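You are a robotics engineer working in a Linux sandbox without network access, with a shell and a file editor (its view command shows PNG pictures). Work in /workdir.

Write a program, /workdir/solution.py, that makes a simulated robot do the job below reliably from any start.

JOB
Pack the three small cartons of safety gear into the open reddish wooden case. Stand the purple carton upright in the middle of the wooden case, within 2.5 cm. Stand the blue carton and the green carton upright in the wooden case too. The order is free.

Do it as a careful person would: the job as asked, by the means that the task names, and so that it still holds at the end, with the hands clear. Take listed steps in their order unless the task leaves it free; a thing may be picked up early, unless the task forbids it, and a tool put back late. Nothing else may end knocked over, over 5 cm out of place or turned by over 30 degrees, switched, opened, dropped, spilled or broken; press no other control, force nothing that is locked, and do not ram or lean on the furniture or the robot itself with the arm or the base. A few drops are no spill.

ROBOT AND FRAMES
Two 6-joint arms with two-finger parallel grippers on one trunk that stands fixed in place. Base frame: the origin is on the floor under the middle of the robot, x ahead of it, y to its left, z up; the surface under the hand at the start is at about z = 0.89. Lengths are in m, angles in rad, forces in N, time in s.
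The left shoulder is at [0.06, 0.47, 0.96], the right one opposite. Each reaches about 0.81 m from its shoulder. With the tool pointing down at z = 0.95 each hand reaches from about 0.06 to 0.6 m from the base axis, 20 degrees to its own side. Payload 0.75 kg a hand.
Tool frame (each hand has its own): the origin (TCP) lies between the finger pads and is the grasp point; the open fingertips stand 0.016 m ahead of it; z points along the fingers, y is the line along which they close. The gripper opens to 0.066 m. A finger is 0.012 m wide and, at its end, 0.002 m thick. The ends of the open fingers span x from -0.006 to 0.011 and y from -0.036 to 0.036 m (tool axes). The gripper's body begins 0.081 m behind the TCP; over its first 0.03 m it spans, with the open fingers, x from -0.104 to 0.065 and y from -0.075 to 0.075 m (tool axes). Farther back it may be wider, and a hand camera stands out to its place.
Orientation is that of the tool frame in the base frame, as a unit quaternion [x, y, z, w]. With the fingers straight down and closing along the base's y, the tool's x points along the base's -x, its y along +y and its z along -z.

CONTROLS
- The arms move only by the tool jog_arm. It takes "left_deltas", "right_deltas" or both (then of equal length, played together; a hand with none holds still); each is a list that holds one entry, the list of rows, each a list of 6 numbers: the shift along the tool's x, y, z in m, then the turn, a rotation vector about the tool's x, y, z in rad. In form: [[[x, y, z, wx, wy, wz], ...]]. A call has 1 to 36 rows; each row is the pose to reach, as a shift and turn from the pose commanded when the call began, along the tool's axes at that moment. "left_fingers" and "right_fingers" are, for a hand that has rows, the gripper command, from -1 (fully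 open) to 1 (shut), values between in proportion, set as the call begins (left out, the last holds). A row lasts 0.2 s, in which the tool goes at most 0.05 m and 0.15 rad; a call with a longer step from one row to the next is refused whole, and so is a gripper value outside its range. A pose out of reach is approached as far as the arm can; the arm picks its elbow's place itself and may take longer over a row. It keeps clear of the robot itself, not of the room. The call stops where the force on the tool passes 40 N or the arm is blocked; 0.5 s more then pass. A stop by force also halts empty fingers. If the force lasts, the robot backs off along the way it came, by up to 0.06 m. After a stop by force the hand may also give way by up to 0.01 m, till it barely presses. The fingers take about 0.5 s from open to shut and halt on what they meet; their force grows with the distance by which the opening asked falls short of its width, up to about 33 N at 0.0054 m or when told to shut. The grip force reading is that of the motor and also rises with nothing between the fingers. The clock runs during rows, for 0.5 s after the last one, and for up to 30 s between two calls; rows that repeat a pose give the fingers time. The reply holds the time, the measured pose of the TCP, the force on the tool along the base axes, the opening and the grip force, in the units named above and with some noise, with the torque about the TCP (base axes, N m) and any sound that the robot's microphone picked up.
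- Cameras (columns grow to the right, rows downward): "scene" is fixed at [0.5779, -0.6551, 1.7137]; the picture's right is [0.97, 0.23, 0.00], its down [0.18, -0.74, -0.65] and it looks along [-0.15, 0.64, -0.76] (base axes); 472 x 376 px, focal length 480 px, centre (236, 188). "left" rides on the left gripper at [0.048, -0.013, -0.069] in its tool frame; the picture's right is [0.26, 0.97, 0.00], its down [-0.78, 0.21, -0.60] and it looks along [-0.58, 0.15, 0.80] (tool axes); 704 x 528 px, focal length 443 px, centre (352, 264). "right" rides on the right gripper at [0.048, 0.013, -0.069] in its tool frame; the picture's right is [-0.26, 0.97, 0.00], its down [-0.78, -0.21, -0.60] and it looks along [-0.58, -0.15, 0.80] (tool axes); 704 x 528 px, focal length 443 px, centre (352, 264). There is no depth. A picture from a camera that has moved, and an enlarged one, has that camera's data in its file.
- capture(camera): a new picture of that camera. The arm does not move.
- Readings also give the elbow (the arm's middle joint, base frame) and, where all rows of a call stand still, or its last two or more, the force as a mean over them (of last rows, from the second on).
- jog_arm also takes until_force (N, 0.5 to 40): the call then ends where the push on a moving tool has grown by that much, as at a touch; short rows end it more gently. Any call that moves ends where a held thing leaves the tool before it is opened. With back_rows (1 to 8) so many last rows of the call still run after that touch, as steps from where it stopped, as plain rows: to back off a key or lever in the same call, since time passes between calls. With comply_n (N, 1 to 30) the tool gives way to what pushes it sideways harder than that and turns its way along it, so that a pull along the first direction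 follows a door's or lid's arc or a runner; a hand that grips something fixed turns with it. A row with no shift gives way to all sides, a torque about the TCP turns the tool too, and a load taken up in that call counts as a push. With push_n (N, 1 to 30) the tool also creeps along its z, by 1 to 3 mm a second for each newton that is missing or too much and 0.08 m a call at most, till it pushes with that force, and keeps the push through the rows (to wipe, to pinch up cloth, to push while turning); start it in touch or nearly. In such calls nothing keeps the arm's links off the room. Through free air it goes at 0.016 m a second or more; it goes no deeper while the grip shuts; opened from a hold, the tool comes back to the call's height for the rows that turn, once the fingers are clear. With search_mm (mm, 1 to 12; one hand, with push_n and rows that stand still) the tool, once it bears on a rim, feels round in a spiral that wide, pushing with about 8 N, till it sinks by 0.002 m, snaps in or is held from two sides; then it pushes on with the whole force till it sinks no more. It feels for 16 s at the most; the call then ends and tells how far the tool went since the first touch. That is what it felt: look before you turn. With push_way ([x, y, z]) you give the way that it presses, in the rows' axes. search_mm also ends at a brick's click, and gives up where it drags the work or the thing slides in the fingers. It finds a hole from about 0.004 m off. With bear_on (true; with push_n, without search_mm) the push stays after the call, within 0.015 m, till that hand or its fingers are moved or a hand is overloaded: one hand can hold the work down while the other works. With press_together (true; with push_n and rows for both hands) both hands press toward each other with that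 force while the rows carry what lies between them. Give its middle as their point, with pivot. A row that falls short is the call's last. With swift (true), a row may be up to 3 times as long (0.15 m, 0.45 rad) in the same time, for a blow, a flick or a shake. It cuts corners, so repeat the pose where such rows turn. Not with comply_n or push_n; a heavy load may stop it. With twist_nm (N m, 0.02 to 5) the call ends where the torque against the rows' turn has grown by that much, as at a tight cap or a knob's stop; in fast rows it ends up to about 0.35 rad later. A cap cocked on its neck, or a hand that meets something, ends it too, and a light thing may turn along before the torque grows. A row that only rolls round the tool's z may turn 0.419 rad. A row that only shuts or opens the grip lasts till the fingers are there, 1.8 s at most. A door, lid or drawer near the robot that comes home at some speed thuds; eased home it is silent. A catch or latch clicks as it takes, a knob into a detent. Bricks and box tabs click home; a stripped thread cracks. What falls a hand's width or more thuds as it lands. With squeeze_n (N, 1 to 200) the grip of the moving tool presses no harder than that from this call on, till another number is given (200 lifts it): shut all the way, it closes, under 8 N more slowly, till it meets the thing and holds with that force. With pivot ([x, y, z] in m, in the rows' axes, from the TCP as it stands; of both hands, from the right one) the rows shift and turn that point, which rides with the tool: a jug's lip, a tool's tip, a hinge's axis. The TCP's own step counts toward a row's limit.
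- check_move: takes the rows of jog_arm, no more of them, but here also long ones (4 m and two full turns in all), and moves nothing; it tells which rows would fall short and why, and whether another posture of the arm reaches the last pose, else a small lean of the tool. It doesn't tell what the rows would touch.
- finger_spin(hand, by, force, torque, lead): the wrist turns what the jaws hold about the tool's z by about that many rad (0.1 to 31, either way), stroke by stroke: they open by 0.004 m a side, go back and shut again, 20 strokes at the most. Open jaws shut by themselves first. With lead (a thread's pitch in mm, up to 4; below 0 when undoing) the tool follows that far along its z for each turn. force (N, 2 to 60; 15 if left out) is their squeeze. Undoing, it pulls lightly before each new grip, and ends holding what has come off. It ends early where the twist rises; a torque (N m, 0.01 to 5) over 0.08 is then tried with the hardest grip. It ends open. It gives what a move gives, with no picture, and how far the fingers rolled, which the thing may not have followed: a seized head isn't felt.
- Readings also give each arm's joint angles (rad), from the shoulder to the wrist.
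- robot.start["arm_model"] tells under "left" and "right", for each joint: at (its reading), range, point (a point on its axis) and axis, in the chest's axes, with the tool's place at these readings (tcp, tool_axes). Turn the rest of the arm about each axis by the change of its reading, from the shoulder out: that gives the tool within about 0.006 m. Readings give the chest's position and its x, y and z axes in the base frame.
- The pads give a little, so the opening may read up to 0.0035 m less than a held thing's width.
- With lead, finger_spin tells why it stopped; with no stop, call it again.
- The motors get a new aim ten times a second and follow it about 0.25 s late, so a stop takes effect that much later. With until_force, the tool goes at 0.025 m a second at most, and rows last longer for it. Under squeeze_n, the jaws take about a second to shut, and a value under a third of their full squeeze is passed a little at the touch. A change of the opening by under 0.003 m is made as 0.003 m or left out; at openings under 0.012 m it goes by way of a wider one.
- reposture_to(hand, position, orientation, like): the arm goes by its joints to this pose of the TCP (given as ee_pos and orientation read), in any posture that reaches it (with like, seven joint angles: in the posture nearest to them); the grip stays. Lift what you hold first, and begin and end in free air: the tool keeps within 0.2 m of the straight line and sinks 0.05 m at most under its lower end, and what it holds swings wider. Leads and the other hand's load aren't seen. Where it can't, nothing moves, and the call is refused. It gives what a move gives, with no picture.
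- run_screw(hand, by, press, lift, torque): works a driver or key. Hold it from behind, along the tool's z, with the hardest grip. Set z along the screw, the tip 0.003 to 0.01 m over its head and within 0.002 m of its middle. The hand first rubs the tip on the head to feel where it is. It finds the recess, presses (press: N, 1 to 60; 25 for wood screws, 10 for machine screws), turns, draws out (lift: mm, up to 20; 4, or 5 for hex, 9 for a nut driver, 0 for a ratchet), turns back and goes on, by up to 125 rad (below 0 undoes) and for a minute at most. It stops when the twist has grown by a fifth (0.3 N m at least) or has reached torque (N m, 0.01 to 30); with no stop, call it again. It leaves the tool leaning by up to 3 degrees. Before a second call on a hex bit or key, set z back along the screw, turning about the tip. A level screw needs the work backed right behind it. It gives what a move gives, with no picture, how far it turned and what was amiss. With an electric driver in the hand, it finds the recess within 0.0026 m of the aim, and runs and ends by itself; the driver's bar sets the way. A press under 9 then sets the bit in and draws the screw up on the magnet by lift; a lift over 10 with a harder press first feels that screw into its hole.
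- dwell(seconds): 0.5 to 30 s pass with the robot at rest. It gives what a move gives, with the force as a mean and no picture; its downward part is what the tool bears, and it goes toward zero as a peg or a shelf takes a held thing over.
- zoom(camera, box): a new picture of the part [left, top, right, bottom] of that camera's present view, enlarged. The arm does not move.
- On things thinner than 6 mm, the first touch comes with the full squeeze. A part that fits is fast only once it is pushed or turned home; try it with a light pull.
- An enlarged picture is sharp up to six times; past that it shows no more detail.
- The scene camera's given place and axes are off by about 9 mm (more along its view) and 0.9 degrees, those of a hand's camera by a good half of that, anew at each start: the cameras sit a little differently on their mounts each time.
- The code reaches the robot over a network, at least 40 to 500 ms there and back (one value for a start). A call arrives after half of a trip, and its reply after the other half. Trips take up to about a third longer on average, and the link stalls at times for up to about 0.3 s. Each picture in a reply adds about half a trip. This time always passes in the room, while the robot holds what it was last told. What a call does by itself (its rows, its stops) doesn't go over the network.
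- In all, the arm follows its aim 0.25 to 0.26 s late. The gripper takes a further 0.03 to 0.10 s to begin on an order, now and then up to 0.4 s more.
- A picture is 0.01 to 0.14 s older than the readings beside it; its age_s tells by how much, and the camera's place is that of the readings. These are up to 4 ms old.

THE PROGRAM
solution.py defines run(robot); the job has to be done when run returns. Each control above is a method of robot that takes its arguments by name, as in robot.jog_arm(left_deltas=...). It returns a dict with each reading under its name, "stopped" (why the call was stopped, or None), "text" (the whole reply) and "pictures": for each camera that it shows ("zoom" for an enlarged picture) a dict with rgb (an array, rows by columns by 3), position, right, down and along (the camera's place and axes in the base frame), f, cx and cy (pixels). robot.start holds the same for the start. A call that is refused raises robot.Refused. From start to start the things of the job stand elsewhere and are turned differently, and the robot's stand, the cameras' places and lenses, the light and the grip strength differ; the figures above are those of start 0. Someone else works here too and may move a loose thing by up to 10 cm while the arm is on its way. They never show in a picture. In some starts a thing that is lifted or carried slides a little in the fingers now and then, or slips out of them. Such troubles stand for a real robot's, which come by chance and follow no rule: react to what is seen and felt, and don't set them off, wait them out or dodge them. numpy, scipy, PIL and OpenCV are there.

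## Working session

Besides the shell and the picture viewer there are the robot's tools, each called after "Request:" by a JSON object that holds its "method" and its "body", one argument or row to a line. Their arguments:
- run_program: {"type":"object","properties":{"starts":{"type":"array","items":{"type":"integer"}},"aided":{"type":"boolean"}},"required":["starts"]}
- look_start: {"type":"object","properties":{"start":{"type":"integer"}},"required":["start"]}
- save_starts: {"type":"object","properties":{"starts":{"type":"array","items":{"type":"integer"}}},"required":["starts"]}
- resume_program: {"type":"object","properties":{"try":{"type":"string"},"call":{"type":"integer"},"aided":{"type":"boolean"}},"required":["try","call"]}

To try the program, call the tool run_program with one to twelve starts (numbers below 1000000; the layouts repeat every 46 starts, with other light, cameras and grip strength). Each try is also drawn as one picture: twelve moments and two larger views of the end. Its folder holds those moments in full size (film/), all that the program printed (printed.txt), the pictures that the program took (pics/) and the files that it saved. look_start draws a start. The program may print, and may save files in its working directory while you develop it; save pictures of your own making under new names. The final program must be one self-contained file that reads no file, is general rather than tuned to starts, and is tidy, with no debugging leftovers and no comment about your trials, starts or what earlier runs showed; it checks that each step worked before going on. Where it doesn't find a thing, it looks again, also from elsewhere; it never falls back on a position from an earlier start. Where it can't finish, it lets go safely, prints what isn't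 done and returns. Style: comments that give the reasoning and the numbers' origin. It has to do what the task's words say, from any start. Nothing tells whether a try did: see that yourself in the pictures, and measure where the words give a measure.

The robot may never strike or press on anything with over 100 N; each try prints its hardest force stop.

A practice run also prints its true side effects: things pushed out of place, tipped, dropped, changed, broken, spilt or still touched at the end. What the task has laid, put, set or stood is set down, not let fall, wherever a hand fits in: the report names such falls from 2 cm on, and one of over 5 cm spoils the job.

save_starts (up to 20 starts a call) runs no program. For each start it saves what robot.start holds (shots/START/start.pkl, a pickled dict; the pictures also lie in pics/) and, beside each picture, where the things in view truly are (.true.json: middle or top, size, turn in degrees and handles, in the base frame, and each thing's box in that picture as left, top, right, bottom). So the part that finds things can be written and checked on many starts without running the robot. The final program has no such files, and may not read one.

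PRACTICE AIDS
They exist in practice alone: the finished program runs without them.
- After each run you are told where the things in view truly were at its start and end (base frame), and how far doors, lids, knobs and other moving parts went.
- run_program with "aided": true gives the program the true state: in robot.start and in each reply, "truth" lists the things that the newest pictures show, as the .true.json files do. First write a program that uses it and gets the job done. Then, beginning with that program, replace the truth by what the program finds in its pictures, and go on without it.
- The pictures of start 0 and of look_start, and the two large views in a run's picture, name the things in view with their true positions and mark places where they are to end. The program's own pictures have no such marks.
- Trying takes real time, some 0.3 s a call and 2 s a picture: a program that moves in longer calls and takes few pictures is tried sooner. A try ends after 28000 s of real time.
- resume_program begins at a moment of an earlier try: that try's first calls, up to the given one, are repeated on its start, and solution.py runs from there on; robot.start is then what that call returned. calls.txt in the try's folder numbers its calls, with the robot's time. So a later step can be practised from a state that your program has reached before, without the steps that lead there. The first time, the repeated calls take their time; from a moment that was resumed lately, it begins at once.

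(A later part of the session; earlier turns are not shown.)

```bash
cd /workdir && ls -la . src dev runs && wc -l src/* && cat src/1_geometry.py
```

```text
.:
total 100
drwxr-xr-x  8 agent agent  4096 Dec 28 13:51 .
drwxr-xr-x 22 root  root   4096 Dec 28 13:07 ..
drwxr-xr-x  2 agent agent  4096 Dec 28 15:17 dev
drwxr-xr-x  2 agent agent  4096 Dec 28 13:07 pics
drwxr-xr-x 11 agent agent  4096 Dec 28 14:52 runs
drwxr-xr-x 48 agent agent  4096 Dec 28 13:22 shots
-rw-r--r--  1 agent agent 69272 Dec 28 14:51 solution.py
drwxr-xr-x  2 agent agent  4096 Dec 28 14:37 src
drwxr-xr-x  3 agent agent  4096 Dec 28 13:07 start0

dev:
total 21804
drwxr-xr-x 2 agent agent    4096 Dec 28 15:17 .
drwxr-xr-x 8 agent agent    4096 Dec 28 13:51 ..
-rw-r--r-- 1 agent agent 1282831 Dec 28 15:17 a.png
-rw-r--r-- 1 agent agent 1282831 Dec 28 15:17 b.png
-rw-r--r-- 1 agent agent 3205259 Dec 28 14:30 chroma.pkl
-rw-r--r-- 1 agent agent    2372 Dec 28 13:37 col.py
-rw-r--r-- 1 agent agent   64199 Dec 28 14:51 core.py
-rw-r--r-- 1 agent agent    3680 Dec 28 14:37 dbg.py
-rw-r--r-- 1 agent agent     802 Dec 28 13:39 feat.py
-rw-r--r-- 1 agent agent    4047 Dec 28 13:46 fing.py
-rw-r--r-- 1 agent agent 3518852 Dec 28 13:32 h.png
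-rw-r--r-- 1 agent agent    3141 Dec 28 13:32 kin.py
-rw-r--r-- 1 agent agent     714 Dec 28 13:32 kin0.py
-rw-r--r-- 1 agent agent    1643 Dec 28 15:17 lag.py
-rw-r--r-- 1 agent agent     736 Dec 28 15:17 lag2.py
-rw-r--r-- 1 agent agent 3332846 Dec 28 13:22 m0.png
-rw-r--r-- 1 agent agent 3381107 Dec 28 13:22 m12.png
-rw-r--r-- 1 agent agent 3381189 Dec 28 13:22 m24.png
-rw-r--r-- 1 agent agent 2745144 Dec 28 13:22 m36.png
-rwxr-xr-x 1 agent agent     267 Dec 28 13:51 mk.sh
-rw-r--r-- 1 agent agent     500 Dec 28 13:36 mont.py
-rw-r--r-- 1 agent agent    3222 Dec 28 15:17 replay.py
-rw-r--r-- 1 agent agent    1757 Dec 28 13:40 scat.py
-rw-r--r-- 1 agent agent     782 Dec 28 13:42 t1.py
-rw-r--r-- 1 agent agent    1001 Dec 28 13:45 t2.py
-rw-r--r-- 1 agent agent    1239 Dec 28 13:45 t3.py
-rw-r--r-- 1 agent agent     721 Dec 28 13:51 t4.py
-rw-r--r-- 1 agent agent     882 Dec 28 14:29 t5.py
-rw-r--r-- 1 agent agent     602 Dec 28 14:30 t6.py
-rw-r--r-- 1 agent agent    2500 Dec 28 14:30 t7.py
-rw-r--r-- 1 agent agent    1000 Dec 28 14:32 t8.py
-rw-r--r-- 1 agent agent    1244 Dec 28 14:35 t9.py
-rw-r--r-- 1 agent agent     551 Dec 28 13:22 tab.py
-rw-r--r-- 1 agent agent    6686 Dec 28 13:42 vis0.py
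-rw-r--r-- 1 agent agent    1393 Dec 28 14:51 x1.py

runs:
total 44
drwxr-xr-x 11 agent agent 4096 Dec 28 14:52 .
drwxr-xr-x  8 agent agent 4096 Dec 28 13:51 ..
drwxr-xr-x  4 agent agent 4096 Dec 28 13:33 004_start0
drwxr-xr-x  4 agent agent 4096 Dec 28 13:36 005_start0
drwxr-xr-x  4 agent agent 4096 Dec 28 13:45 006_start0
drwxr-xr-x  4 agent agent 4096 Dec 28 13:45 006_start22
drwxr-xr-x  4 agent agent 4096 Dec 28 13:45 006_start3
drwxr-xr-x  4 agent agent 4096 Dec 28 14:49 007_start0
drwxr-xr-x  4 agent agent 4096 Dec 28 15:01 008_start0
drwxr-xr-x  4 agent agent 4096 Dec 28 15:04 008_start26
drwxr-xr-x  4 agent agent 4096 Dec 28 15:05 008_start5

src:
total 80
drwxr-xr-x 2 agent agent  4096 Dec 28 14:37 .
drwxr-xr-x 8 agent agent  4096 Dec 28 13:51 ..
-rw-r--r-- 1 agent agent  7504 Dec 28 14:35 1_geometry.py
-rw-r--r-- 1 agent agent 16162 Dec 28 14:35 2_vision.py
-rw-r--r-- 1 agent agent 13139 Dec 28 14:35 3_world.py
-rw-r--r-- 1 agent agent  8857 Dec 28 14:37 4_plan.py
-rw-r--r-- 1 agent agent  7171 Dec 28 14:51 5_arm.py
-rw-r--r-- 1 agent agent 11366 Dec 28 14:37 6_job.py
  187 src/1_geometry.py
  310 src/2_vision.py
  254 src/3_world.py
  174 src/4_plan.py
  146 src/5_arm.py
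  259 src/6_job.py
 1330 total
"""Pack three cartons upright into the wooden case, the purple one in its middle.

The readings are some degrees off, so the program keeps one estimate (a Kalman filter) of
the things' poses together with the errors of the joints and of the cameras, and feeds it
with the outlines of the cartons, the case and its own fingers. A small search picks the
order, the arm, the lean of the hand and the spot for each carton. Every step is checked in
a new picture, and the plan is made anew from what is seen.

Poses are 4 x 4 matrices in the base frame; lengths are in m and angles in rad.
"""
import itertools
from collections import namedtuple

import cv2
import numpy as np
from numpy.linalg import inv, norm
from scipy.spatial.transform import Rotation

# ---------------------------------------------------------------------------- the things

BENCH = 0.89                                # height of the work surface
CARTON = np.array([0.075, 0.040, 0.100])    # width, thickness, height; only 0.040 fits the jaws
CASE = np.array([0.200, 0.280, 0.070])      # outside measures
WALL = 0.010                                # thickness of the case's walls and floor
FLOOR = BENCH + WALL
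RIM = BENCH + CASE[2]
CARTONS = ("purple", "blue", "green")
THINGS = ("case",) + CARTONS
SIZE = {"case": CASE, **{name: CARTON for name in CARTONS}}

# ----------------------------------------------------------------------------- the robot

SIDE = {"left": 1, "right": -1}
OTHER = {"left": "right", "right": "left"}
# Link measures: robot.start["arm_model"] with every joint turned back to zero.
SHOULDER = {hand: np.array([0.06, 0.47 * side, 0.96]) for hand, side in SIDE.items()}
UPPER_ARM = np.array([0.0596, 0.0, 0.3])
FOREARM = 0.3
HAND = 0.2
# The stretched arm puts the wrist 0.606 from the shoulder. At 0.597 the elbow is still
# bent by 20 degrees, which leaves room for corrections.
REACH = 0.597
JAWS = 0.066
DEG = np.pi / 180


def shift(xyz):
    xyz = np.asarray(xyz, float)
    pose = np.tile(np.eye(4), xyz.shape[:-1] + (1, 1))
    pose[..., :3, 3] = xyz
    return pose


def turn(axis, angle):
    """Turn about the axis "x", "y" or "z"."""
    angle = np.asarray(angle, float)
    i, j = {"x": (1, 2), "y": (2, 0), "z": (0, 1)}[axis]
    pose = np.tile(np.eye(4), angle.shape + (1, 1))
    pose[..., i, i] = pose[..., j, j] = np.cos(angle)
    pose[..., j, i] = np.sin(angle)
    pose[..., i, j] = -np.sin(angle)
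    return pose


HALF_TURNS = turn("z", [0, np.pi])


def to_pose(step):
    """Pose from a shift and a rotation vector, the form of jog_arm's rows."""
    step = np.asarray(step, float)
    pose = shift(step[..., :3])
    pose[..., :3, :3] = Rotation.from_rotvec(step[..., 3:]).as_matrix()
    return pose


def to_step(pose):
    spin = Rotation.from_matrix(pose[..., :3, :3]).as_rotvec()
    return np.concatenate([pose[..., :3, 3], spin], -1)


def apply(pose, points):
    return points @ np.swapaxes(pose[..., :3, :3], -1, -2) + pose[..., None, :3, 3]


def wrap(angle):
    return (angle + np.pi) % (2 * np.pi) - np.pi


def yaw_of(pose):
    """Heading of a carton or a hand, read from its y axis, which stays level in both."""
    return np.arctan2(-pose[..., 0, 1], pose[..., 1, 1])


def hand_pose(xyz, heading, lean):
    """Fingers down, then leant so that they point towards the heading; jaws close level."""
    return shift(xyz) @ turn("z", heading) @ turn("y", np.pi - lean)


def joints_of(hand, reply):
    """The six moving joints, with the left arm's mirrored ones signed like the right's."""
    side = -SIDE[hand]
    return np.array(reply[hand + "_joint angles"])[[0, 1, 3, 4, 5, 6]] * [side, 1, 1, side, 1, side]


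def forward(hand, q):
    q = np.moveaxis(np.asarray(q), -1, 0)
    return (shift(SHOULDER[hand]) @ turn("z", q[0]) @ turn("y", q[1]) @ shift(UPPER_ARM)
            @ turn("y", q[2]) @ shift([0, 0, FOREARM])
            @ turn("z", q[3]) @ turn("y", q[4]) @ turn("z", q[5]) @ shift([0, 0, HAND]))


def wrist_of(hand, pose):
    return pose[..., :3, 3] - HAND * pose[..., :3, 2] - SHOULDER[hand]


def inverse(hand, pose):
    """Joints for a pose, elbow up and wrist bent downward; too far gives a straight arm."""
    wrist = wrist_of(hand, pose)
    upper, crank = norm(UPPER_ARM), np.arctan2(UPPER_ARM[0], UPPER_ARM[2])
    cosine = ((wrist ** 2).sum(-1) - upper ** 2 - FOREARM ** 2) / (2 * upper * FOREARM)
    bend = np.arccos(np.clip(cosine, -1, 1))
    waist = np.arctan2(wrist[..., 1], wrist[..., 0])
    shoulder = (np.arctan2(norm(wrist[..., :2], axis=-1), wrist[..., 2]) - crank
                - np.arctan2(FOREARM * np.sin(bend), upper + FOREARM * np.cos(bend)))
    rest = turn("y", -(shoulder + bend + crank)) @ turn("z", -waist) @ pose
    return np.stack([waist, shoulder, bend + crank,
                     np.arctan2(rest[..., 1, 2], rest[..., 0, 2]),
                     np.arccos(np.clip(rest[..., 2, 2], -1, 1)),
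                     np.arctan2(rest[..., 2, 1], -rest[..., 2, 0])], -1)


def joint_room(q):
    """Least angle left to a joint's end. The ends are arm_model's, less 5 degrees for the
    joints' errors; the wrist also keeps from stretching, where its two rolls line up."""
    low = np.array([-120, -99, 20, -150, 10, -168]) * DEG
    high = np.array([120, 65, 165, 150, 121, 168]) * DEG
    return np.minimum(q - low, high - q).min(-1)


def within_reach(hand, pose):
    """The pose, drawn level towards the shoulder as far as it lies out of reach."""
    wrist = wrist_of(hand, pose)
    out = norm(wrist[..., :2], axis=-1, keepdims=True)
    excess = np.maximum(out - np.sqrt(np.maximum(REACH ** 2 - wrist[..., 2:] ** 2, 0.01)), 0)
    return shift(-wrist * [1, 1, 0] * excess / out) @ pose


def finger_section(z, opening):
    """Corners (low x, high x, inner y, outer y) of the finger on the +y side at this z.
    A finger is a wedge; the two sections were measured in the hand cameras' pictures."""
    tip = np.array([-0.0022, 0.0076, 0.0, 0.0022])          # at z = 0.0164
    root = np.array([-0.0217, 0.0195, 0.0052, 0.0255])      # at z = -0.040
    return tip + (root - tip) * (0.0164 - z) / 0.0564 + np.array([0, 0, 0.5, 0.5]) * opening


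def gripper_balls(opening):
    """The hand as balls (x, y, z, radius in the tool frame), within the stated spans."""
    balls = []
    for z in (0.016, 0.004, -0.008, -0.02, -0.035, -0.05, -0.065):
        low, high, _, outer = finger_section(z, opening)
        across = (low, high) if z > -0.01 else (low, (low + high) / 2, high)
        balls += [(x, side * outer, z, 0) for x in across for side in (1, -1)]
    balls += [(x, y, -0.094, 0.014) for x in (-0.022, 0.022)
              for y in (-0.064, -0.032, 0, 0.032, 0.064)]                   # the jaws' rail
    balls += [(0.054, y, -0.078, 0.012) for y in (-0.013, 0.013)]           # the camera
    balls += [(-0.075, 0, -0.1, 0.034)]                                     # block opposite it
    balls += [(0, 0, z, 0.036) for z in (-0.13, -0.165, -0.2)]              # the wrist
    return np.array(balls)


def case_walls(pose):
    """The four walls as (pose, size)."""
    walls = []
    for axis, side in itertools.product((0, 1), (1, -1)):
        size = CASE.copy()
        size[axis] = WALL
        walls.append((pose @ shift(side * (CASE - size) / 2), size))
    return walls


def in_case(case, xyz):
    return bool((np.abs(apply(inv(case), np.array([xyz]))[0, :2]) < CASE[:2] / 2 - WALL).all())


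def half_height(pose, size=CARTON):
    return np.abs(pose[..., 2, :3]) @ size / 2
```

```bash
cd /workdir && cat src/2_vision.py
```

```text
# -------------------------------------------------------------------------------- seeing

def chroma(rgb):
    """Log ratios red/green and blue/green, which shade changes little, and log brightness.
    The 6 added to each channel keeps the grain of dark pixels from counting as colour."""
    level = np.log(rgb + np.float32(6))
    return level[..., 0] - level[..., 1], level[..., 2] - level[..., 1], level.mean(-1)


def tint(rgb, name):
    """Above zero where a colour is the thing's. Grey and plywood lie along a line from
    (0, 0) to (0.5, -0.9) in the two ratios; each bound runs between that line and the thing."""
    r, b, light = chroma(rgb)
    if name == "green":
        return np.minimum(-r - 0.25 * b - 0.15, -b - 0.05)
    if name == "purple":
        return np.minimum(np.minimum(r + b - 0.38, b + 0.15), r - 0.2)
    if name == "blue":
        return np.minimum(np.minimum(b - r - 0.07, 0.5 - r - b), 0.15 - r)
    # Both woods redden in the shade, so the case's bound moves with the brightness.
    return np.minimum(r + 0.25 * b - 0.35 + 0.075 * (light - 3.9), -b - 0.15)


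def box_edges():
    """The unit box's twelve edges: both ends and the normals of the two faces that meet."""
    rows = []
    for axis, a, b in itertools.product(range(3), (1, -1), (1, -1)):
        one, two = a * np.eye(3)[(axis + 1) % 3], b * np.eye(3)[(axis + 2) % 3]
        along = np.cross(one, two)
        rows.append(((one + two - along) / 2, (one + two + along) / 2, one, two))
    return np.array(rows).transpose(1, 0, 2)


EDGE_FROM, EDGE_TO, FACE_A, FACE_B = box_edges()


def outline_signs(view, size):
    """Per edge: 0 unless just one of its faces is seen, else the sense in which it runs round
    the outline. A view is a thing's pose in the camera's frame."""
    eye = -np.einsum("...ij,...i->...j", view[..., :3, :3], view[..., :3, 3])
    return ((eye @ FACE_B.T > np.abs(FACE_B) @ size / 2).astype(int)
            - (eye @ FACE_A.T > np.abs(FACE_A) @ size / 2))


def blocked(points, boxes):
    """Which points (camera frame) lie behind one of the boxes (view, size)."""
    hit = np.zeros(len(points), bool)
    for view, size in boxes:
        back = inv(view)
        eye, ray = back[:3, 3], points @ back[:3, :3].T + 1e-9
        a, b = (-size / 2 - eye) / ray, (size / 2 - eye) / ray
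        enter, leave = np.minimum(a, b).max(1), np.maximum(a, b).min(1)
        hit |= (enter < leave) & (leave > 0) & (enter < 1 - 0.004 / norm(points, axis=1))
    return hit


def best_sample(score, spread, rng, rounds=8, count=250):
    """Cross-entropy search: the step that scores best, drawn at first with this covariance."""
    mean = np.zeros(6)
    for _ in range(rounds):
        steps = rng.multivariate_normal(mean, spread, count, check_valid="ignore")
        steps[0] = mean
        best = steps[np.argsort(-score(steps))[:count // 10]]
        spread = (best - mean).T @ (best - mean) / len(best) + 0.03 * spread
        mean = best.mean(0)
    return mean


class Match(namedtuple("Match", "points normals pixels weights")):
    """Model points, each with the outward normal and the pixel of the edge found for it."""

    def misses(self, picture, view):
        return ((picture.project(apply(view, self.points)) - self.pixels) * self.normals).sum(-1)

    def normal_equations(self, picture, view):
        miss = self.misses(picture, view)
        slope = (self.misses(picture, view @ to_pose(1e-5 * np.eye(6))) - miss) / 1e-5
        return (slope * self.weights) @ slope.T, (slope * self.weights) @ miss


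# view: the fitted pose. surprise: its squared distance from the expected one, in sigmas.
# agree: share of the outline in sight that lies on an edge. whole: share of all the outline
# that does. clash: share of the area that is plywood inside it, or its colour just outside.
Fit = namedtuple("Fit", "view match surprise agree whole clash")


class Picture:
    """One picture, with what is needed to lay a box's or the fingers' outline over it."""

    def __init__(self, shot):
        self.rgb = shot["rgb"].astype(np.float32)
        self.soft = cv2.GaussianBlur(self.rgb, (0, 0), 1.0)
        self.f = shot["f"]
        self.centre = np.array([shot["cx"], shot["cy"]]) - 0.5
        self.height, self.width = self.rgb.shape[:2]
        self.hidden = np.zeros((self.height, self.width), bool)
        self.rng = np.random.default_rng(0)

    def project(self, points):
        return points[..., :2] / np.maximum(points[..., 2:], 0.005) * self.f + self.centre

    def inside(self, pixels, border=5):
        return ((pixels > border) & (pixels < [self.width - border, self.height - border])).all(-1)

    @staticmethod
    def sample(image, pixels):
        pixels = np.atleast_2d(pixels.T).T.astype(np.float32)
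        return cv2.remap(image, pixels.reshape(len(pixels), -1, 2), None, cv2.INTER_LINEAR,
                         borderMode=cv2.BORDER_REPLICATE)

    def at(self, mask, pixels):
        spot = np.clip(np.round(pixels), 0, [self.width - 1, self.height - 1]).astype(int)
        return mask[spot[..., 1], spot[..., 0]]

    def fill(self, points):
        """Mask of the convex body with these corners (camera frame)."""
        mask = np.zeros((self.height, self.width), np.uint8)
        points = points[points[:, 2] > 0.005]
        if len(points) > 2:
            corners = np.round(np.clip(self.project(points), -2e4, 2e4)).astype(np.int32)
            cv2.fillConvexPoly(mask, cv2.convexHull(corners), 1)
        return mask

    def fill_box(self, view, size):
        along = np.linspace(0, 1, 12)[:, None, None]
        return self.fill(apply(view, ((EDGE_FROM + along * (EDGE_TO - EDGE_FROM)) * size).reshape(-1, 3)))

    def hide_fingers(self, view, opening, margin):
        mask = np.zeros((self.height, self.width), np.uint8)
        for side in (1, -1):
            corners = []
            for z in np.linspace(0.0164, -0.075, 14):
                low, high, inner, outer = finger_section(z, opening)
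                corners += [(x, side * y, z) for x in (low, high) for y in (inner, outer)]
            mask |= self.fill(apply(view, np.array(corners)))
        self.hidden = cv2.dilate(mask, np.ones((2 * margin + 1,) * 2)) > 0

    def sort_colours(self):
        """A mask for each thing, one for plywood and one for the robot's grey and black."""
        self.masks = {}
        speck = np.ones((2, 2) if self.width < 500 else (4, 4))
        for name in THINGS:
            mask = ((tint(self.soft, name) > 0) & ~self.hidden).astype(np.uint8)
            mask = cv2.morphologyEx(mask, cv2.MORPH_OPEN, speck)
            if name != "case":
                # A carton is convex, so the hull of its colour takes in its white labels.
                joined = cv2.morphologyEx(mask, cv2.MORPH_CLOSE, np.ones((5, 5)))
                for blob in cv2.findContours(joined, cv2.RETR_EXTERNAL, cv2.CHAIN_APPROX_SIMPLE)[0]:
                    cv2.fillConvexPoly(mask, cv2.convexHull(blob), 1)
            self.masks[name] = mask > 0
        rest = ~np.any([*self.masks.values(), self.hidden], axis=0)
        self.wood = rest & (chroma(self.soft)[1] < -0.3) & (self.soft.max(-1) > 50)
        self.grey = rest & ~self.wood
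        self.blobs = {name: cv2.connectedComponentsWithStats(mask.astype(np.uint8))[1:]
                      for name, mask in self.masks.items()}
        self.sums = {}

    def cover(self, name, views):
        """How well each view covers the thing's colour and spares the bench. Anything else
        might stand in front of it and counts little. By Green's theorem the sum over the
        area is taken along the outline alone, from sums along the rows."""
        if name not in self.sums:
            worth = np.where(self.masks[name], 1, np.where(self.wood, -0.8, -0.15 * ~self.hidden))
            self.sums[name] = np.pad(np.cumsum(worth, 1), ((0, 0), (1, 0)))
        size = SIZE[name]
        a, b = (self.project(apply(views, end * size)) for end in (EDGE_FROM, EDGE_TO))
        top, bottom = (np.clip(end[..., 1], -0.5, self.height - 0.5) for end in (a, b))
        y = top[..., None] + (bottom - top)[..., None] * np.linspace(0.05, 0.95, 10)
        slant = (b[..., 0] - a[..., 0]) / (b[..., 1] - a[..., 1] + 1e-9)
        x = a[..., :1] + (y - a[..., 1:]) * slant[..., None]
        sums = self.sums[name][np.clip(y + 0.5, 0, self.height - 1).astype(int),
                               np.clip(x + 1, 0, self.width).astype(int)].mean(-1)
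        return (sums * (bottom - top) * outline_signs(views, size)).sum(-1)

    def outline(self, name, view, screens):
        """Points on the box's outline, about 5 px apart, that the picture could show; their
        outward normals; and the share of the whole outline that each stands for."""
        size = SIZE[name]
        bevel = 0.003 if name == "case" else 0.001      # the edges are slightly rounded
        eye = inv(view)[:3, 3]
        points, normals, shares = [np.zeros((0, 3))], [np.zeros((0, 2))], [np.zeros(0)]
        edges = np.flatnonzero(outline_signs(view, size))
        for edge in edges:
            a, b = EDGE_FROM[edge] * (size - 2 * bevel), EDGE_TO[edge] * (size - 2 * bevel)
            out = np.cross(b - a, a - eye)
            out *= np.sign(out @ (FACE_A[edge] + FACE_B[edge])) / norm(out)
            line = np.linspace(a, b, 150)[5:-5] + bevel * out
            seen = apply(view, line)
            pixels = self.project(seen)
            fine = (seen[:, 2] > 0.015) & self.inside(pixels)
            if fine.sum() < 2:
                continue
            run = norm(pixels[fine] - pixels[fine][0], axis=1)
            _, first, count = np.unique(run // 5, return_index=True, return_counts=True)
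            normal = (view[:3, :3] @ out)[:2]
            points.append(line[fine][first])
            normals.append(np.tile(normal / norm(normal), (len(first), 1)))
            shares.append(count / len(line) / len(edges))
        points, normals, shares = map(np.concatenate, (points, normals, shares))
        seen = apply(view, points)
        free = ~blocked(seen, screens) & ~self.at(self.hidden, self.project(seen))
        return points[free], normals[free], shares[free]

    def finger_outline(self, view, opening):
        """The same for the three straight edges that bound each finger in its own camera."""
        points, normals = [], []
        for side in (1, -1):
            (x0, x1, y0, y1), (u0, u1, v0, v1) = (finger_section(z, opening) for z in (0.0164, -0.015))
            middle = self.project(apply(view, np.array([[0, side * (y0 + 0.004), -0.01]])))[0]
            for a, b, count in (([x1, y1, 0.0164], [u1, v1, -0.015], 18),
                                ([x1, y0, 0.0164], [x0, y0, 0.0164], 7),
                                ([x0, y0, 0.0164], [u0, v0, -0.015], 18)):
                line = np.linspace(a, b, count)[1:-1] * [1, side, 1]
                ends = self.project(apply(view, line[[0, -1]]))
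                normal = (ends[1] - ends[0])[::-1] * [1, -1]
                points.append(line)
                normals += [normal * np.sign(normal @ (ends[0] - middle)) / norm(normal)] * len(line)
        points = np.concatenate(points)
        return points, np.array(normals), np.full(len(points), 1 / len(points))

    def find_edges(self, name, pixels, normals, reach):
        """Along each normal, the nearby pixel where the thing's colour ends."""
        offsets = np.arange(-reach - 4, reach + 5)
        lines = pixels[:, None] + normals[:, None] * offsets[:, None]
        colours = np.mean([self.sample(self.rgb, lines + k * (normals[:, ::-1] * [1, -1])[:, None])
                           for k in range(-2, 3)], axis=0)

        def moved(values, by):
            return values[:, 4 + by:len(offsets) - 4 + by]

        root = np.sqrt(colours + 6)
        slope = np.pad(norm(root[:, 2:] - root[:, :-2], axis=2), ((0, 0), (1, 1)))
        own = np.log(75 / (colours.max(-1) + 10)) / 2 if name == "fingers" else tint(colours, name)
        inner = np.max([moved(own, -k) for k in (1, 2, 3)], axis=0)
        outer = np.minimum(moved(own, 2) + moved(own, 3), moved(own, 3) + moved(own, 4)) / 2
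        before, peak, after = (moved(slope, k) for k in (-1, 0, 1))
        ends = (inner - outer > 0.08) & (peak >= before) & (peak >= after)
        if name != "fingers":
            ends &= (inner > -0.02) & (outer < 0.02)
        merit = (ends * np.minimum(inner - outer, 0.4) * np.sqrt(peak)
                 * np.exp(-0.5 * (offsets[4:-4] / reach) ** 2))
        best = np.arange(len(pixels)), merit.argmax(1)
        fraction = (after - before)[best] / np.maximum(2 * (2 * peak - before - after)[best], 1e-3)
        edges = pixels + normals * (offsets[4:-4][best[1]] + np.clip(fraction, -1, 1))[:, None]
        found = (merit[best] > 0.03) & self.inside(edges, 2)
        return edges, found & ~self.at(self.hidden, edges + 2 * normals)

    def refine(self, name, expected, spread, step, outline):
        """Draw the outline onto the picture's edges, starting at expected @ step."""
        prior = inv(spread)
        for reach in (10, 6, 4, 3):
            view = expected @ to_pose(step)
            points, normals, shares = outline(view)
            if len(points) < 8:
                return None
            pixels = self.project(apply(view, points))
            edges, found = self.find_edges(name, pixels, normals, reach)
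            match = Match(points, normals, edges, None)
            for _ in range(3):
                # Neighbouring points share their errors, so each counts as good to 2 px only.
                miss = match.misses(self, view)
                match = match._replace(weights=found / (1 + (3 * miss / reach) ** 2) ** 2 / 2 ** 2)
                stiffness, pull = match.normal_equations(self, view)
                step = step - np.linalg.solve(stiffness + prior, pull + prior @ step)
                view = expected @ to_pose(step)
        on_edge = found & (np.abs(match.misses(self, view)) < 1.5)
        in_sight = on_edge | (name == "fingers")
        if name != "fingers":
            # Grey well inside the outline is most likely an arm in front of the thing.
            in_sight |= ~(self.at(self.grey, pixels - 3 * normals) & self.at(self.grey, pixels - 6 * normals))
        if on_edge.sum() < 8:
            return None
        return Fit(view, match, step @ prior @ step, on_edge.sum() / in_sight.sum(),
                   shares[on_edge].sum(), 0 if name == "fingers" else self.clash(name, view))

    def clash(self, name, view):
        area = self.fill_box(view, SIZE[name])
        core = cv2.erode(area, np.ones((5, 5))) > 0
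        labels = self.blobs[name][0]
        own = np.isin(labels, np.unique(labels[core & self.masks[name]]))
        spilt = own & (cv2.dilate(area, np.ones((7, 7))) == 0)
        wrong = (core & self.wood).sum() + spilt.sum()
        return wrong / max(wrong + (own & ~spilt).sum(), 1)

    def fit(self, name, expected, spread, screens):
        """Fit a box that is expected at a view, with this covariance: by area, then by edges."""
        scale = 0.3 * np.sqrt(self.masks[name].sum() + 400)
        prior = inv(spread)

        def score(steps):
            return (self.cover(name, expected @ to_pose(steps))
                    - 0.5 * scale * np.einsum("ni,ij,nj->n", steps, prior, steps))

        step = best_sample(score, 2 * spread, self.rng)
        return self.refine(name, expected, spread, step, lambda view: self.outline(name, view, screens))

    def fit_fingers(self, expected, spread, opening):
        dark = -cv2.GaussianBlur(np.log(self.rgb.max(-1) + 10), (0, 0), 3)
        points, normals, _ = self.finger_outline(expected, opening)

        def score(steps):
            pixels = self.project(apply(expected @ to_pose(steps), points))
            contrast = self.sample(dark, pixels - 5 * normals) - self.sample(dark, pixels + 5 * normals)
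            return np.clip(contrast, -0.3, 0.8).sum(1)

        step = best_sample(score, 2 * spread, self.rng, count=600)
        return self.refine("fingers", expected, spread, step,
                           lambda view: self.finger_outline(view, opening))
```

```bash
cd /workdir && cat src/3_world.py
```

```text
# -------------------------------------------------------------------------- the estimate

# The three ways in which a carton can rest: upright, on its narrow side and flat.
POSTURES = (np.eye(4), turn("y", np.pi / 2), turn("x", np.pi / 2))
# Sigmas of a thing's pose, along and about the base's axes: one that rests somewhere near ...
RESTING = np.array([0.03, 0.03, 0.0005, 0.003, 0.003, 20 * DEG])
# ... and, in the tool's axes, one between the pads, which fix y and the turns about x and z.
HELD = np.array([0.008, 0.0015, 0.008, 2 * DEG, 8 * DEG, 2 * DEG])


class World:
    """Kalman filter over the things' poses and the robot's errors, six numbers to a block.

    A thing's block is a small step about its middle, along the axes of the base or of the
    hand that holds it. "play" is what constant joint errors leave unexplained of a hand's
    pose; it starts afresh with each picture.
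    """

    def __init__(self, start):
        blocks = ["scene", "play", *THINGS] + [(kind, hand) for kind in ("joints", "mount") for hand in SIDE]
        self.slot = {block: slice(6 * k, 6 * k + 6) for k, block in enumerate(blocks)}
        self.mean = np.zeros(6 * len(blocks))
        self.spread = np.zeros((len(self.mean),) * 2)
        self.anchor = dict.fromkeys(THINGS)
        self.holder = dict.fromkeys(THINGS)
        self.fallen = set()                 # cartons that may well be lying
        self.calibrated = dict.fromkeys(SIDE, False)
        self.given = {camera: self.stated_pose(shot) for camera, shot in start["pictures"].items()}
        self.joints, self.opening = {}, {}
        self.read(start)
        # The cameras' sigmas are the stated ones. The stated 2 to 6 degrees of the hand arise
        # mostly in the three small joints of the wrist.
        self.reset("scene", [0.007, 0.007, 0.011] + [0.7 * DEG] * 3)
        for hand in SIDE:
            self.given[hand] = inv(forward(hand, self.joints[hand])) @ self.given[hand]
            self.reset(("mount", hand), [0.004, 0.004, 0.006] + [0.4 * DEG] * 3)
            self.reset(("joints", hand), np.array([0.9, 0.9, 1.0, 2.2, 2.2, 2.5]) * DEG)

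    @staticmethod
    def stated_pose(shot):
        pose = shift(shot["position"])
        pose[:3, :3] = Rotation.from_matrix(np.c_[shot["right"], shot["down"], shot["along"]]).as_matrix()
        return pose

    def read(self, reply):
        for hand in SIDE:
            if hand + "_joint angles" in reply:
                self.joints[hand] = joints_of(hand, reply)
                self.opening[hand] = reply[hand + "_opening"]

    def reset(self, block, sigmas):
        slot = self.slot[block]
        self.mean[slot] = 0
        self.spread[slot, :] = self.spread[:, slot] = 0
        self.loosen(block, sigmas)

    def loosen(self, block, sigmas):
        slot = self.slot[block]
        self.spread[slot, slot] += np.diag(np.square(sigmas))

    def block(self, block, state=None):
        return (self.mean if state is None else state)[..., self.slot[block]]

    def tool(self, hand, state=None):
        """Where the hand truly is."""
        return forward(hand, self.joints[hand] + self.block(("joints", hand), state))

    def camera(self, camera, state=None):
        if camera == "scene":
            return self.given[camera] @ to_pose(self.block("scene", state))
        return (self.tool(camera, state) @ to_pose(self.block("play", state)) @ self.given[camera]
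                @ to_pose(self.block(("mount", camera), state)))

    def local(self, name, state=None):
        """A thing's pose in the frame of the base, or of the hand that holds it."""
        middle = self.anchor[name][:3, 3]
        return shift(middle) @ to_pose(self.block(name, state)) @ shift(-middle) @ self.anchor[name]

    def pose(self, name, state=None):
        if self.holder[name] is None:
            return self.local(name, state)
        return (self.tool(self.holder[name], state) @ to_pose(self.block("play", state))
                @ self.local(name, state))

    def known(self):
        return [name for name in THINGS if self.anchor[name] is not None]

    def standing(self, but=None):
        return {name: self.pose(name) for name in self.known() if name != but and not self.holder[name]}

    def view(self, camera, name, state=None):
        if name == "fingers":
            return inv(self.given[camera] @ to_pose(self.block(("mount", camera), state)))
        return inv(self.camera(camera, state)) @ self.pose(name, state)

    def linearise(self, camera, name, state):
        """A thing's view, and how that changes with the state."""
        view = self.view(camera, name, state)
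        nudged = self.view(camera, name, state + 1e-5 * np.eye(len(state)))
        return view, to_step(inv(view) @ nudged).T / 1e-5

    def expect(self, camera, name):
        view, slope = self.linearise(camera, name, self.mean)
        return view, slope @ self.spread @ slope.T + 1e-8 * np.eye(6)

    def absorb(self, camera, name, picture, fit):
        """Iterated Kalman update with the edges of a fit."""
        stiffness, pull = fit.match.normal_equations(picture, fit.view)
        state = self.mean
        for _ in range(3):
            view, slope = self.linearise(camera, name, state)
            gain = self.spread @ slope.T @ inv(np.eye(6) + stiffness @ slope @ self.spread @ slope.T)
            off = to_step(inv(fit.view) @ view) - slope @ (state - self.mean)
            state = self.mean - gain @ (pull + stiffness @ off)
        self.mean = state
        self.spread = self.spread - gain @ stiffness @ slope @ self.spread
        self.spread = (self.spread + self.spread.T) / 2

    def rest(self, name, pose, sigmas=RESTING):
        """Take a thing to rest at about this pose, squarely on the bench or the case's floor."""
        pose = pose.copy()
        axis = np.abs(pose[2, :3]).argmax()
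        lean = np.cross(pose[:3, axis] * np.sign(pose[2, axis]), [0, 0, 1])
        spin = Rotation.from_rotvec(lean * np.arcsin(min(norm(lean), 1)) / (norm(lean) + 1e-12))
        pose[:3, :3] = spin.as_matrix() @ pose[:3, :3]
        packed = name != "case" and "case" in self.known() and in_case(self.pose("case"), pose[:3, 3])
        pose[2, 3] = (FLOOR if packed else BENCH) + half_height(pose, SIZE[name])
        self.anchor[name], self.holder[name] = pose, None
        self.reset(name, sigmas)

    def hold(self, name, hand):
        """Take a carton to be gripped: the pads have centred it and squared it to themselves."""
        pose = inv(self.tool(hand)) @ self.pose(name)
        pose[:3, :3] = Rotation.align_vectors([[0, np.sign(pose[1, 1]), 0]],
                                              [pose[:3, 1]])[0].as_matrix() @ pose[:3, :3]
        pose[1, 3] = 0
        self.anchor[name], self.holder[name] = pose, hand
        self.reset(name, HELD)

    def face(self, name, like):
        """A carton looks the same after half a turn: name its axes to match this pose."""
        self.anchor[name] = max(self.anchor[name] @ HALF_TURNS,
                                key=lambda pose: np.trace(pose[:3, :3].T @ like[:3, :3]))

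    def forget(self, name):
        self.anchor[name] = self.holder[name] = None

    def screens(self, camera, name):
        """The boxes that may hide part of a thing from this camera."""
        boxes = []
        for other in self.known():
            if other != name:
                view = self.view(camera, other)
                boxes += case_walls(view) if other == "case" else [(view, CARTON)]
        return [(view, size + 0.003) for view, size in boxes]

    def observe(self, camera, shot):
        """Bring the estimate up to date with a picture; returns the things that it confirms."""
        picture = Picture(shot)
        self.reset("play", [0.001] * 3 + [0.2 * DEG] * 3)
        for name in CARTONS:
            if self.holder[name]:
                self.loosen(name, HELD * [0.7, 0.2, 0.7, 0.2, 0.7, 0.2])    # it may have slid
        if camera != "scene":
            # The joints' errors drift a little with posture and load.
            self.loosen(("joints", camera), np.array([0.03, 0.04, 0.05, 0.12, 0.12, 0.12]) * DEG)
            self.calibrate(camera, picture)
            picture.hide_fingers(self.view(camera, "fingers"), self.opening[camera],
                                 5 if self.calibrated[camera] else 25)
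        picture.sort_colours()
        order = sorted(THINGS, key=lambda name: -picture.masks[name].sum())
        seen = [name for name in order if name in self.known() and self.follow(camera, name, picture)]
        for name in order:
            if name not in seen and not self.holder[name]:
                if self.search(camera, name, picture):
                    seen.append(name)
                elif name in self.known() and self.vacated(camera, name, picture):
                    self.forget(name)
        self.mean[self.slot["play"]] = 0
        return seen

    def calibrate(self, hand, picture):
        """The open fingers' outline tells how the camera sits on the hand."""
        if not self.calibrated[hand] and self.opening[hand] > JAWS - 0.002:
            fit = picture.fit_fingers(*self.expect(hand, "fingers"), JAWS)
            if fit and fit.agree > 0.8 and fit.surprise < 30:
                self.absorb(hand, "fingers", picture, fit)
                self.calibrated[hand] = True

    def follow(self, camera, name, picture):
        """Look for a thing where it is expected. Chance exceeds a surprise of 25 (six degrees
        of freedom) less than once in a thousand times; beyond that the thing has moved."""
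        if picture.masks[name].sum() < 40:
            return False
        fit = picture.fit(name, *self.expect(camera, name), self.screens(camera, name))
        if not fit or fit.surprise > 25 or fit.agree < 0.6 or fit.clash > 0.15 or fit.whole < 0.12:
            return False
        self.absorb(camera, name, picture, fit)
        return True

    def search(self, camera, name, picture):
        """Look for a thing wherever its colour shows on the bench. A new pose is taken only
        if much of the outline is seen and no other pose explains the picture as well."""
        eye = self.camera(camera)
        _, stats, centres = picture.blobs[name]
        before = self.anchor[name], self.mean.copy(), self.spread.copy()
        sigmas = RESTING * ([2, 2, 1, 1, 1, 1] if name == "case" else [1, 1, 8, 1, 1, 1])
        spots = []
        for blob in 1 + np.argsort(-stats[1:, cv2.CC_STAT_AREA])[:4]:
            ray = eye[:3, :3] @ np.r_[(centres[blob] - picture.centre) / picture.f, 1]
            depth = (BENCH + 0.05 - eye[2, 3]) / min(ray[2], -1e-3)
            spot = eye[:3, 3] + depth * ray
            # In the arms' range, and showing at least half as much as the smallest face.
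            area = stats[blob, cv2.CC_STAT_AREA] * (depth / picture.f) ** 2
            if 0.1 < spot[0] < 0.95 and abs(spot[1]) < 0.8 and area > np.sort(SIZE[name])[:2].prod() / 2:
                spots.append(spot)
        fits = []
        for posture in POSTURES[:1 if name == "case" else 3]:
            # From above, upright and on the narrow side look much alike: history decides.
            odds = 1 if posture is POSTURES[0] or name in self.fallen else 0.75
            for spot, yaw in itertools.product(spots, np.arange(4) * np.pi / 4):
                self.rest(name, shift(spot) @ turn("z", yaw) @ posture, sigmas)
                fit = picture.fit(name, *self.expect(camera, name), self.screens(camera, name))
                if fit and fit.surprise < 30 and fit.clash < 0.12:
                    fits.append((odds * fit.agree * np.sqrt(fit.whole) - fit.clash, fit))
        self.anchor[name], self.mean, self.spread = before
        if not fits:
            return False
        merit, best = max(fits, key=lambda entry: entry[0])
        rival = max((other for other, fit in fits if self.differ(fit.view, best.view)), default=0)
        if best.agree < 0.7 or best.whole < 0.4 or rival > 0.9 * merit:
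            return False
        self.rest(name, eye @ best.view)
        self.absorb(camera, name, picture, best)
        return True

    @staticmethod
    def differ(one, other):
        """Whether two poses of a box differ by more than noise and the box's symmetry."""
        between = inv(one) @ other
        return norm(between[:3, 3]) > 0.03 or np.abs(np.diag(between)[:3]).min() < np.cos(20 * DEG)

    def vacated(self, camera, name, picture):
        """Whether the picture shows bare wood where the thing was thought to be."""
        inner = np.array(list(itertools.product(np.linspace(-0.4, 0.4, 5), repeat=3))) * SIZE[name]
        points = apply(self.view(camera, name), inner)
        pixels = picture.project(points)
        pixels = pixels[(points[:, 2] > 0.02) & picture.inside(pixels)
                        & ~blocked(points, self.screens(camera, name))]
        bare = picture.wood if name == "case" else picture.wood | picture.masks["case"]
        count, own = picture.at(bare, pixels).sum(), picture.at(picture.masks[name], pixels).sum()
        return count > 25 and count > 0.4 * (count + own)
```

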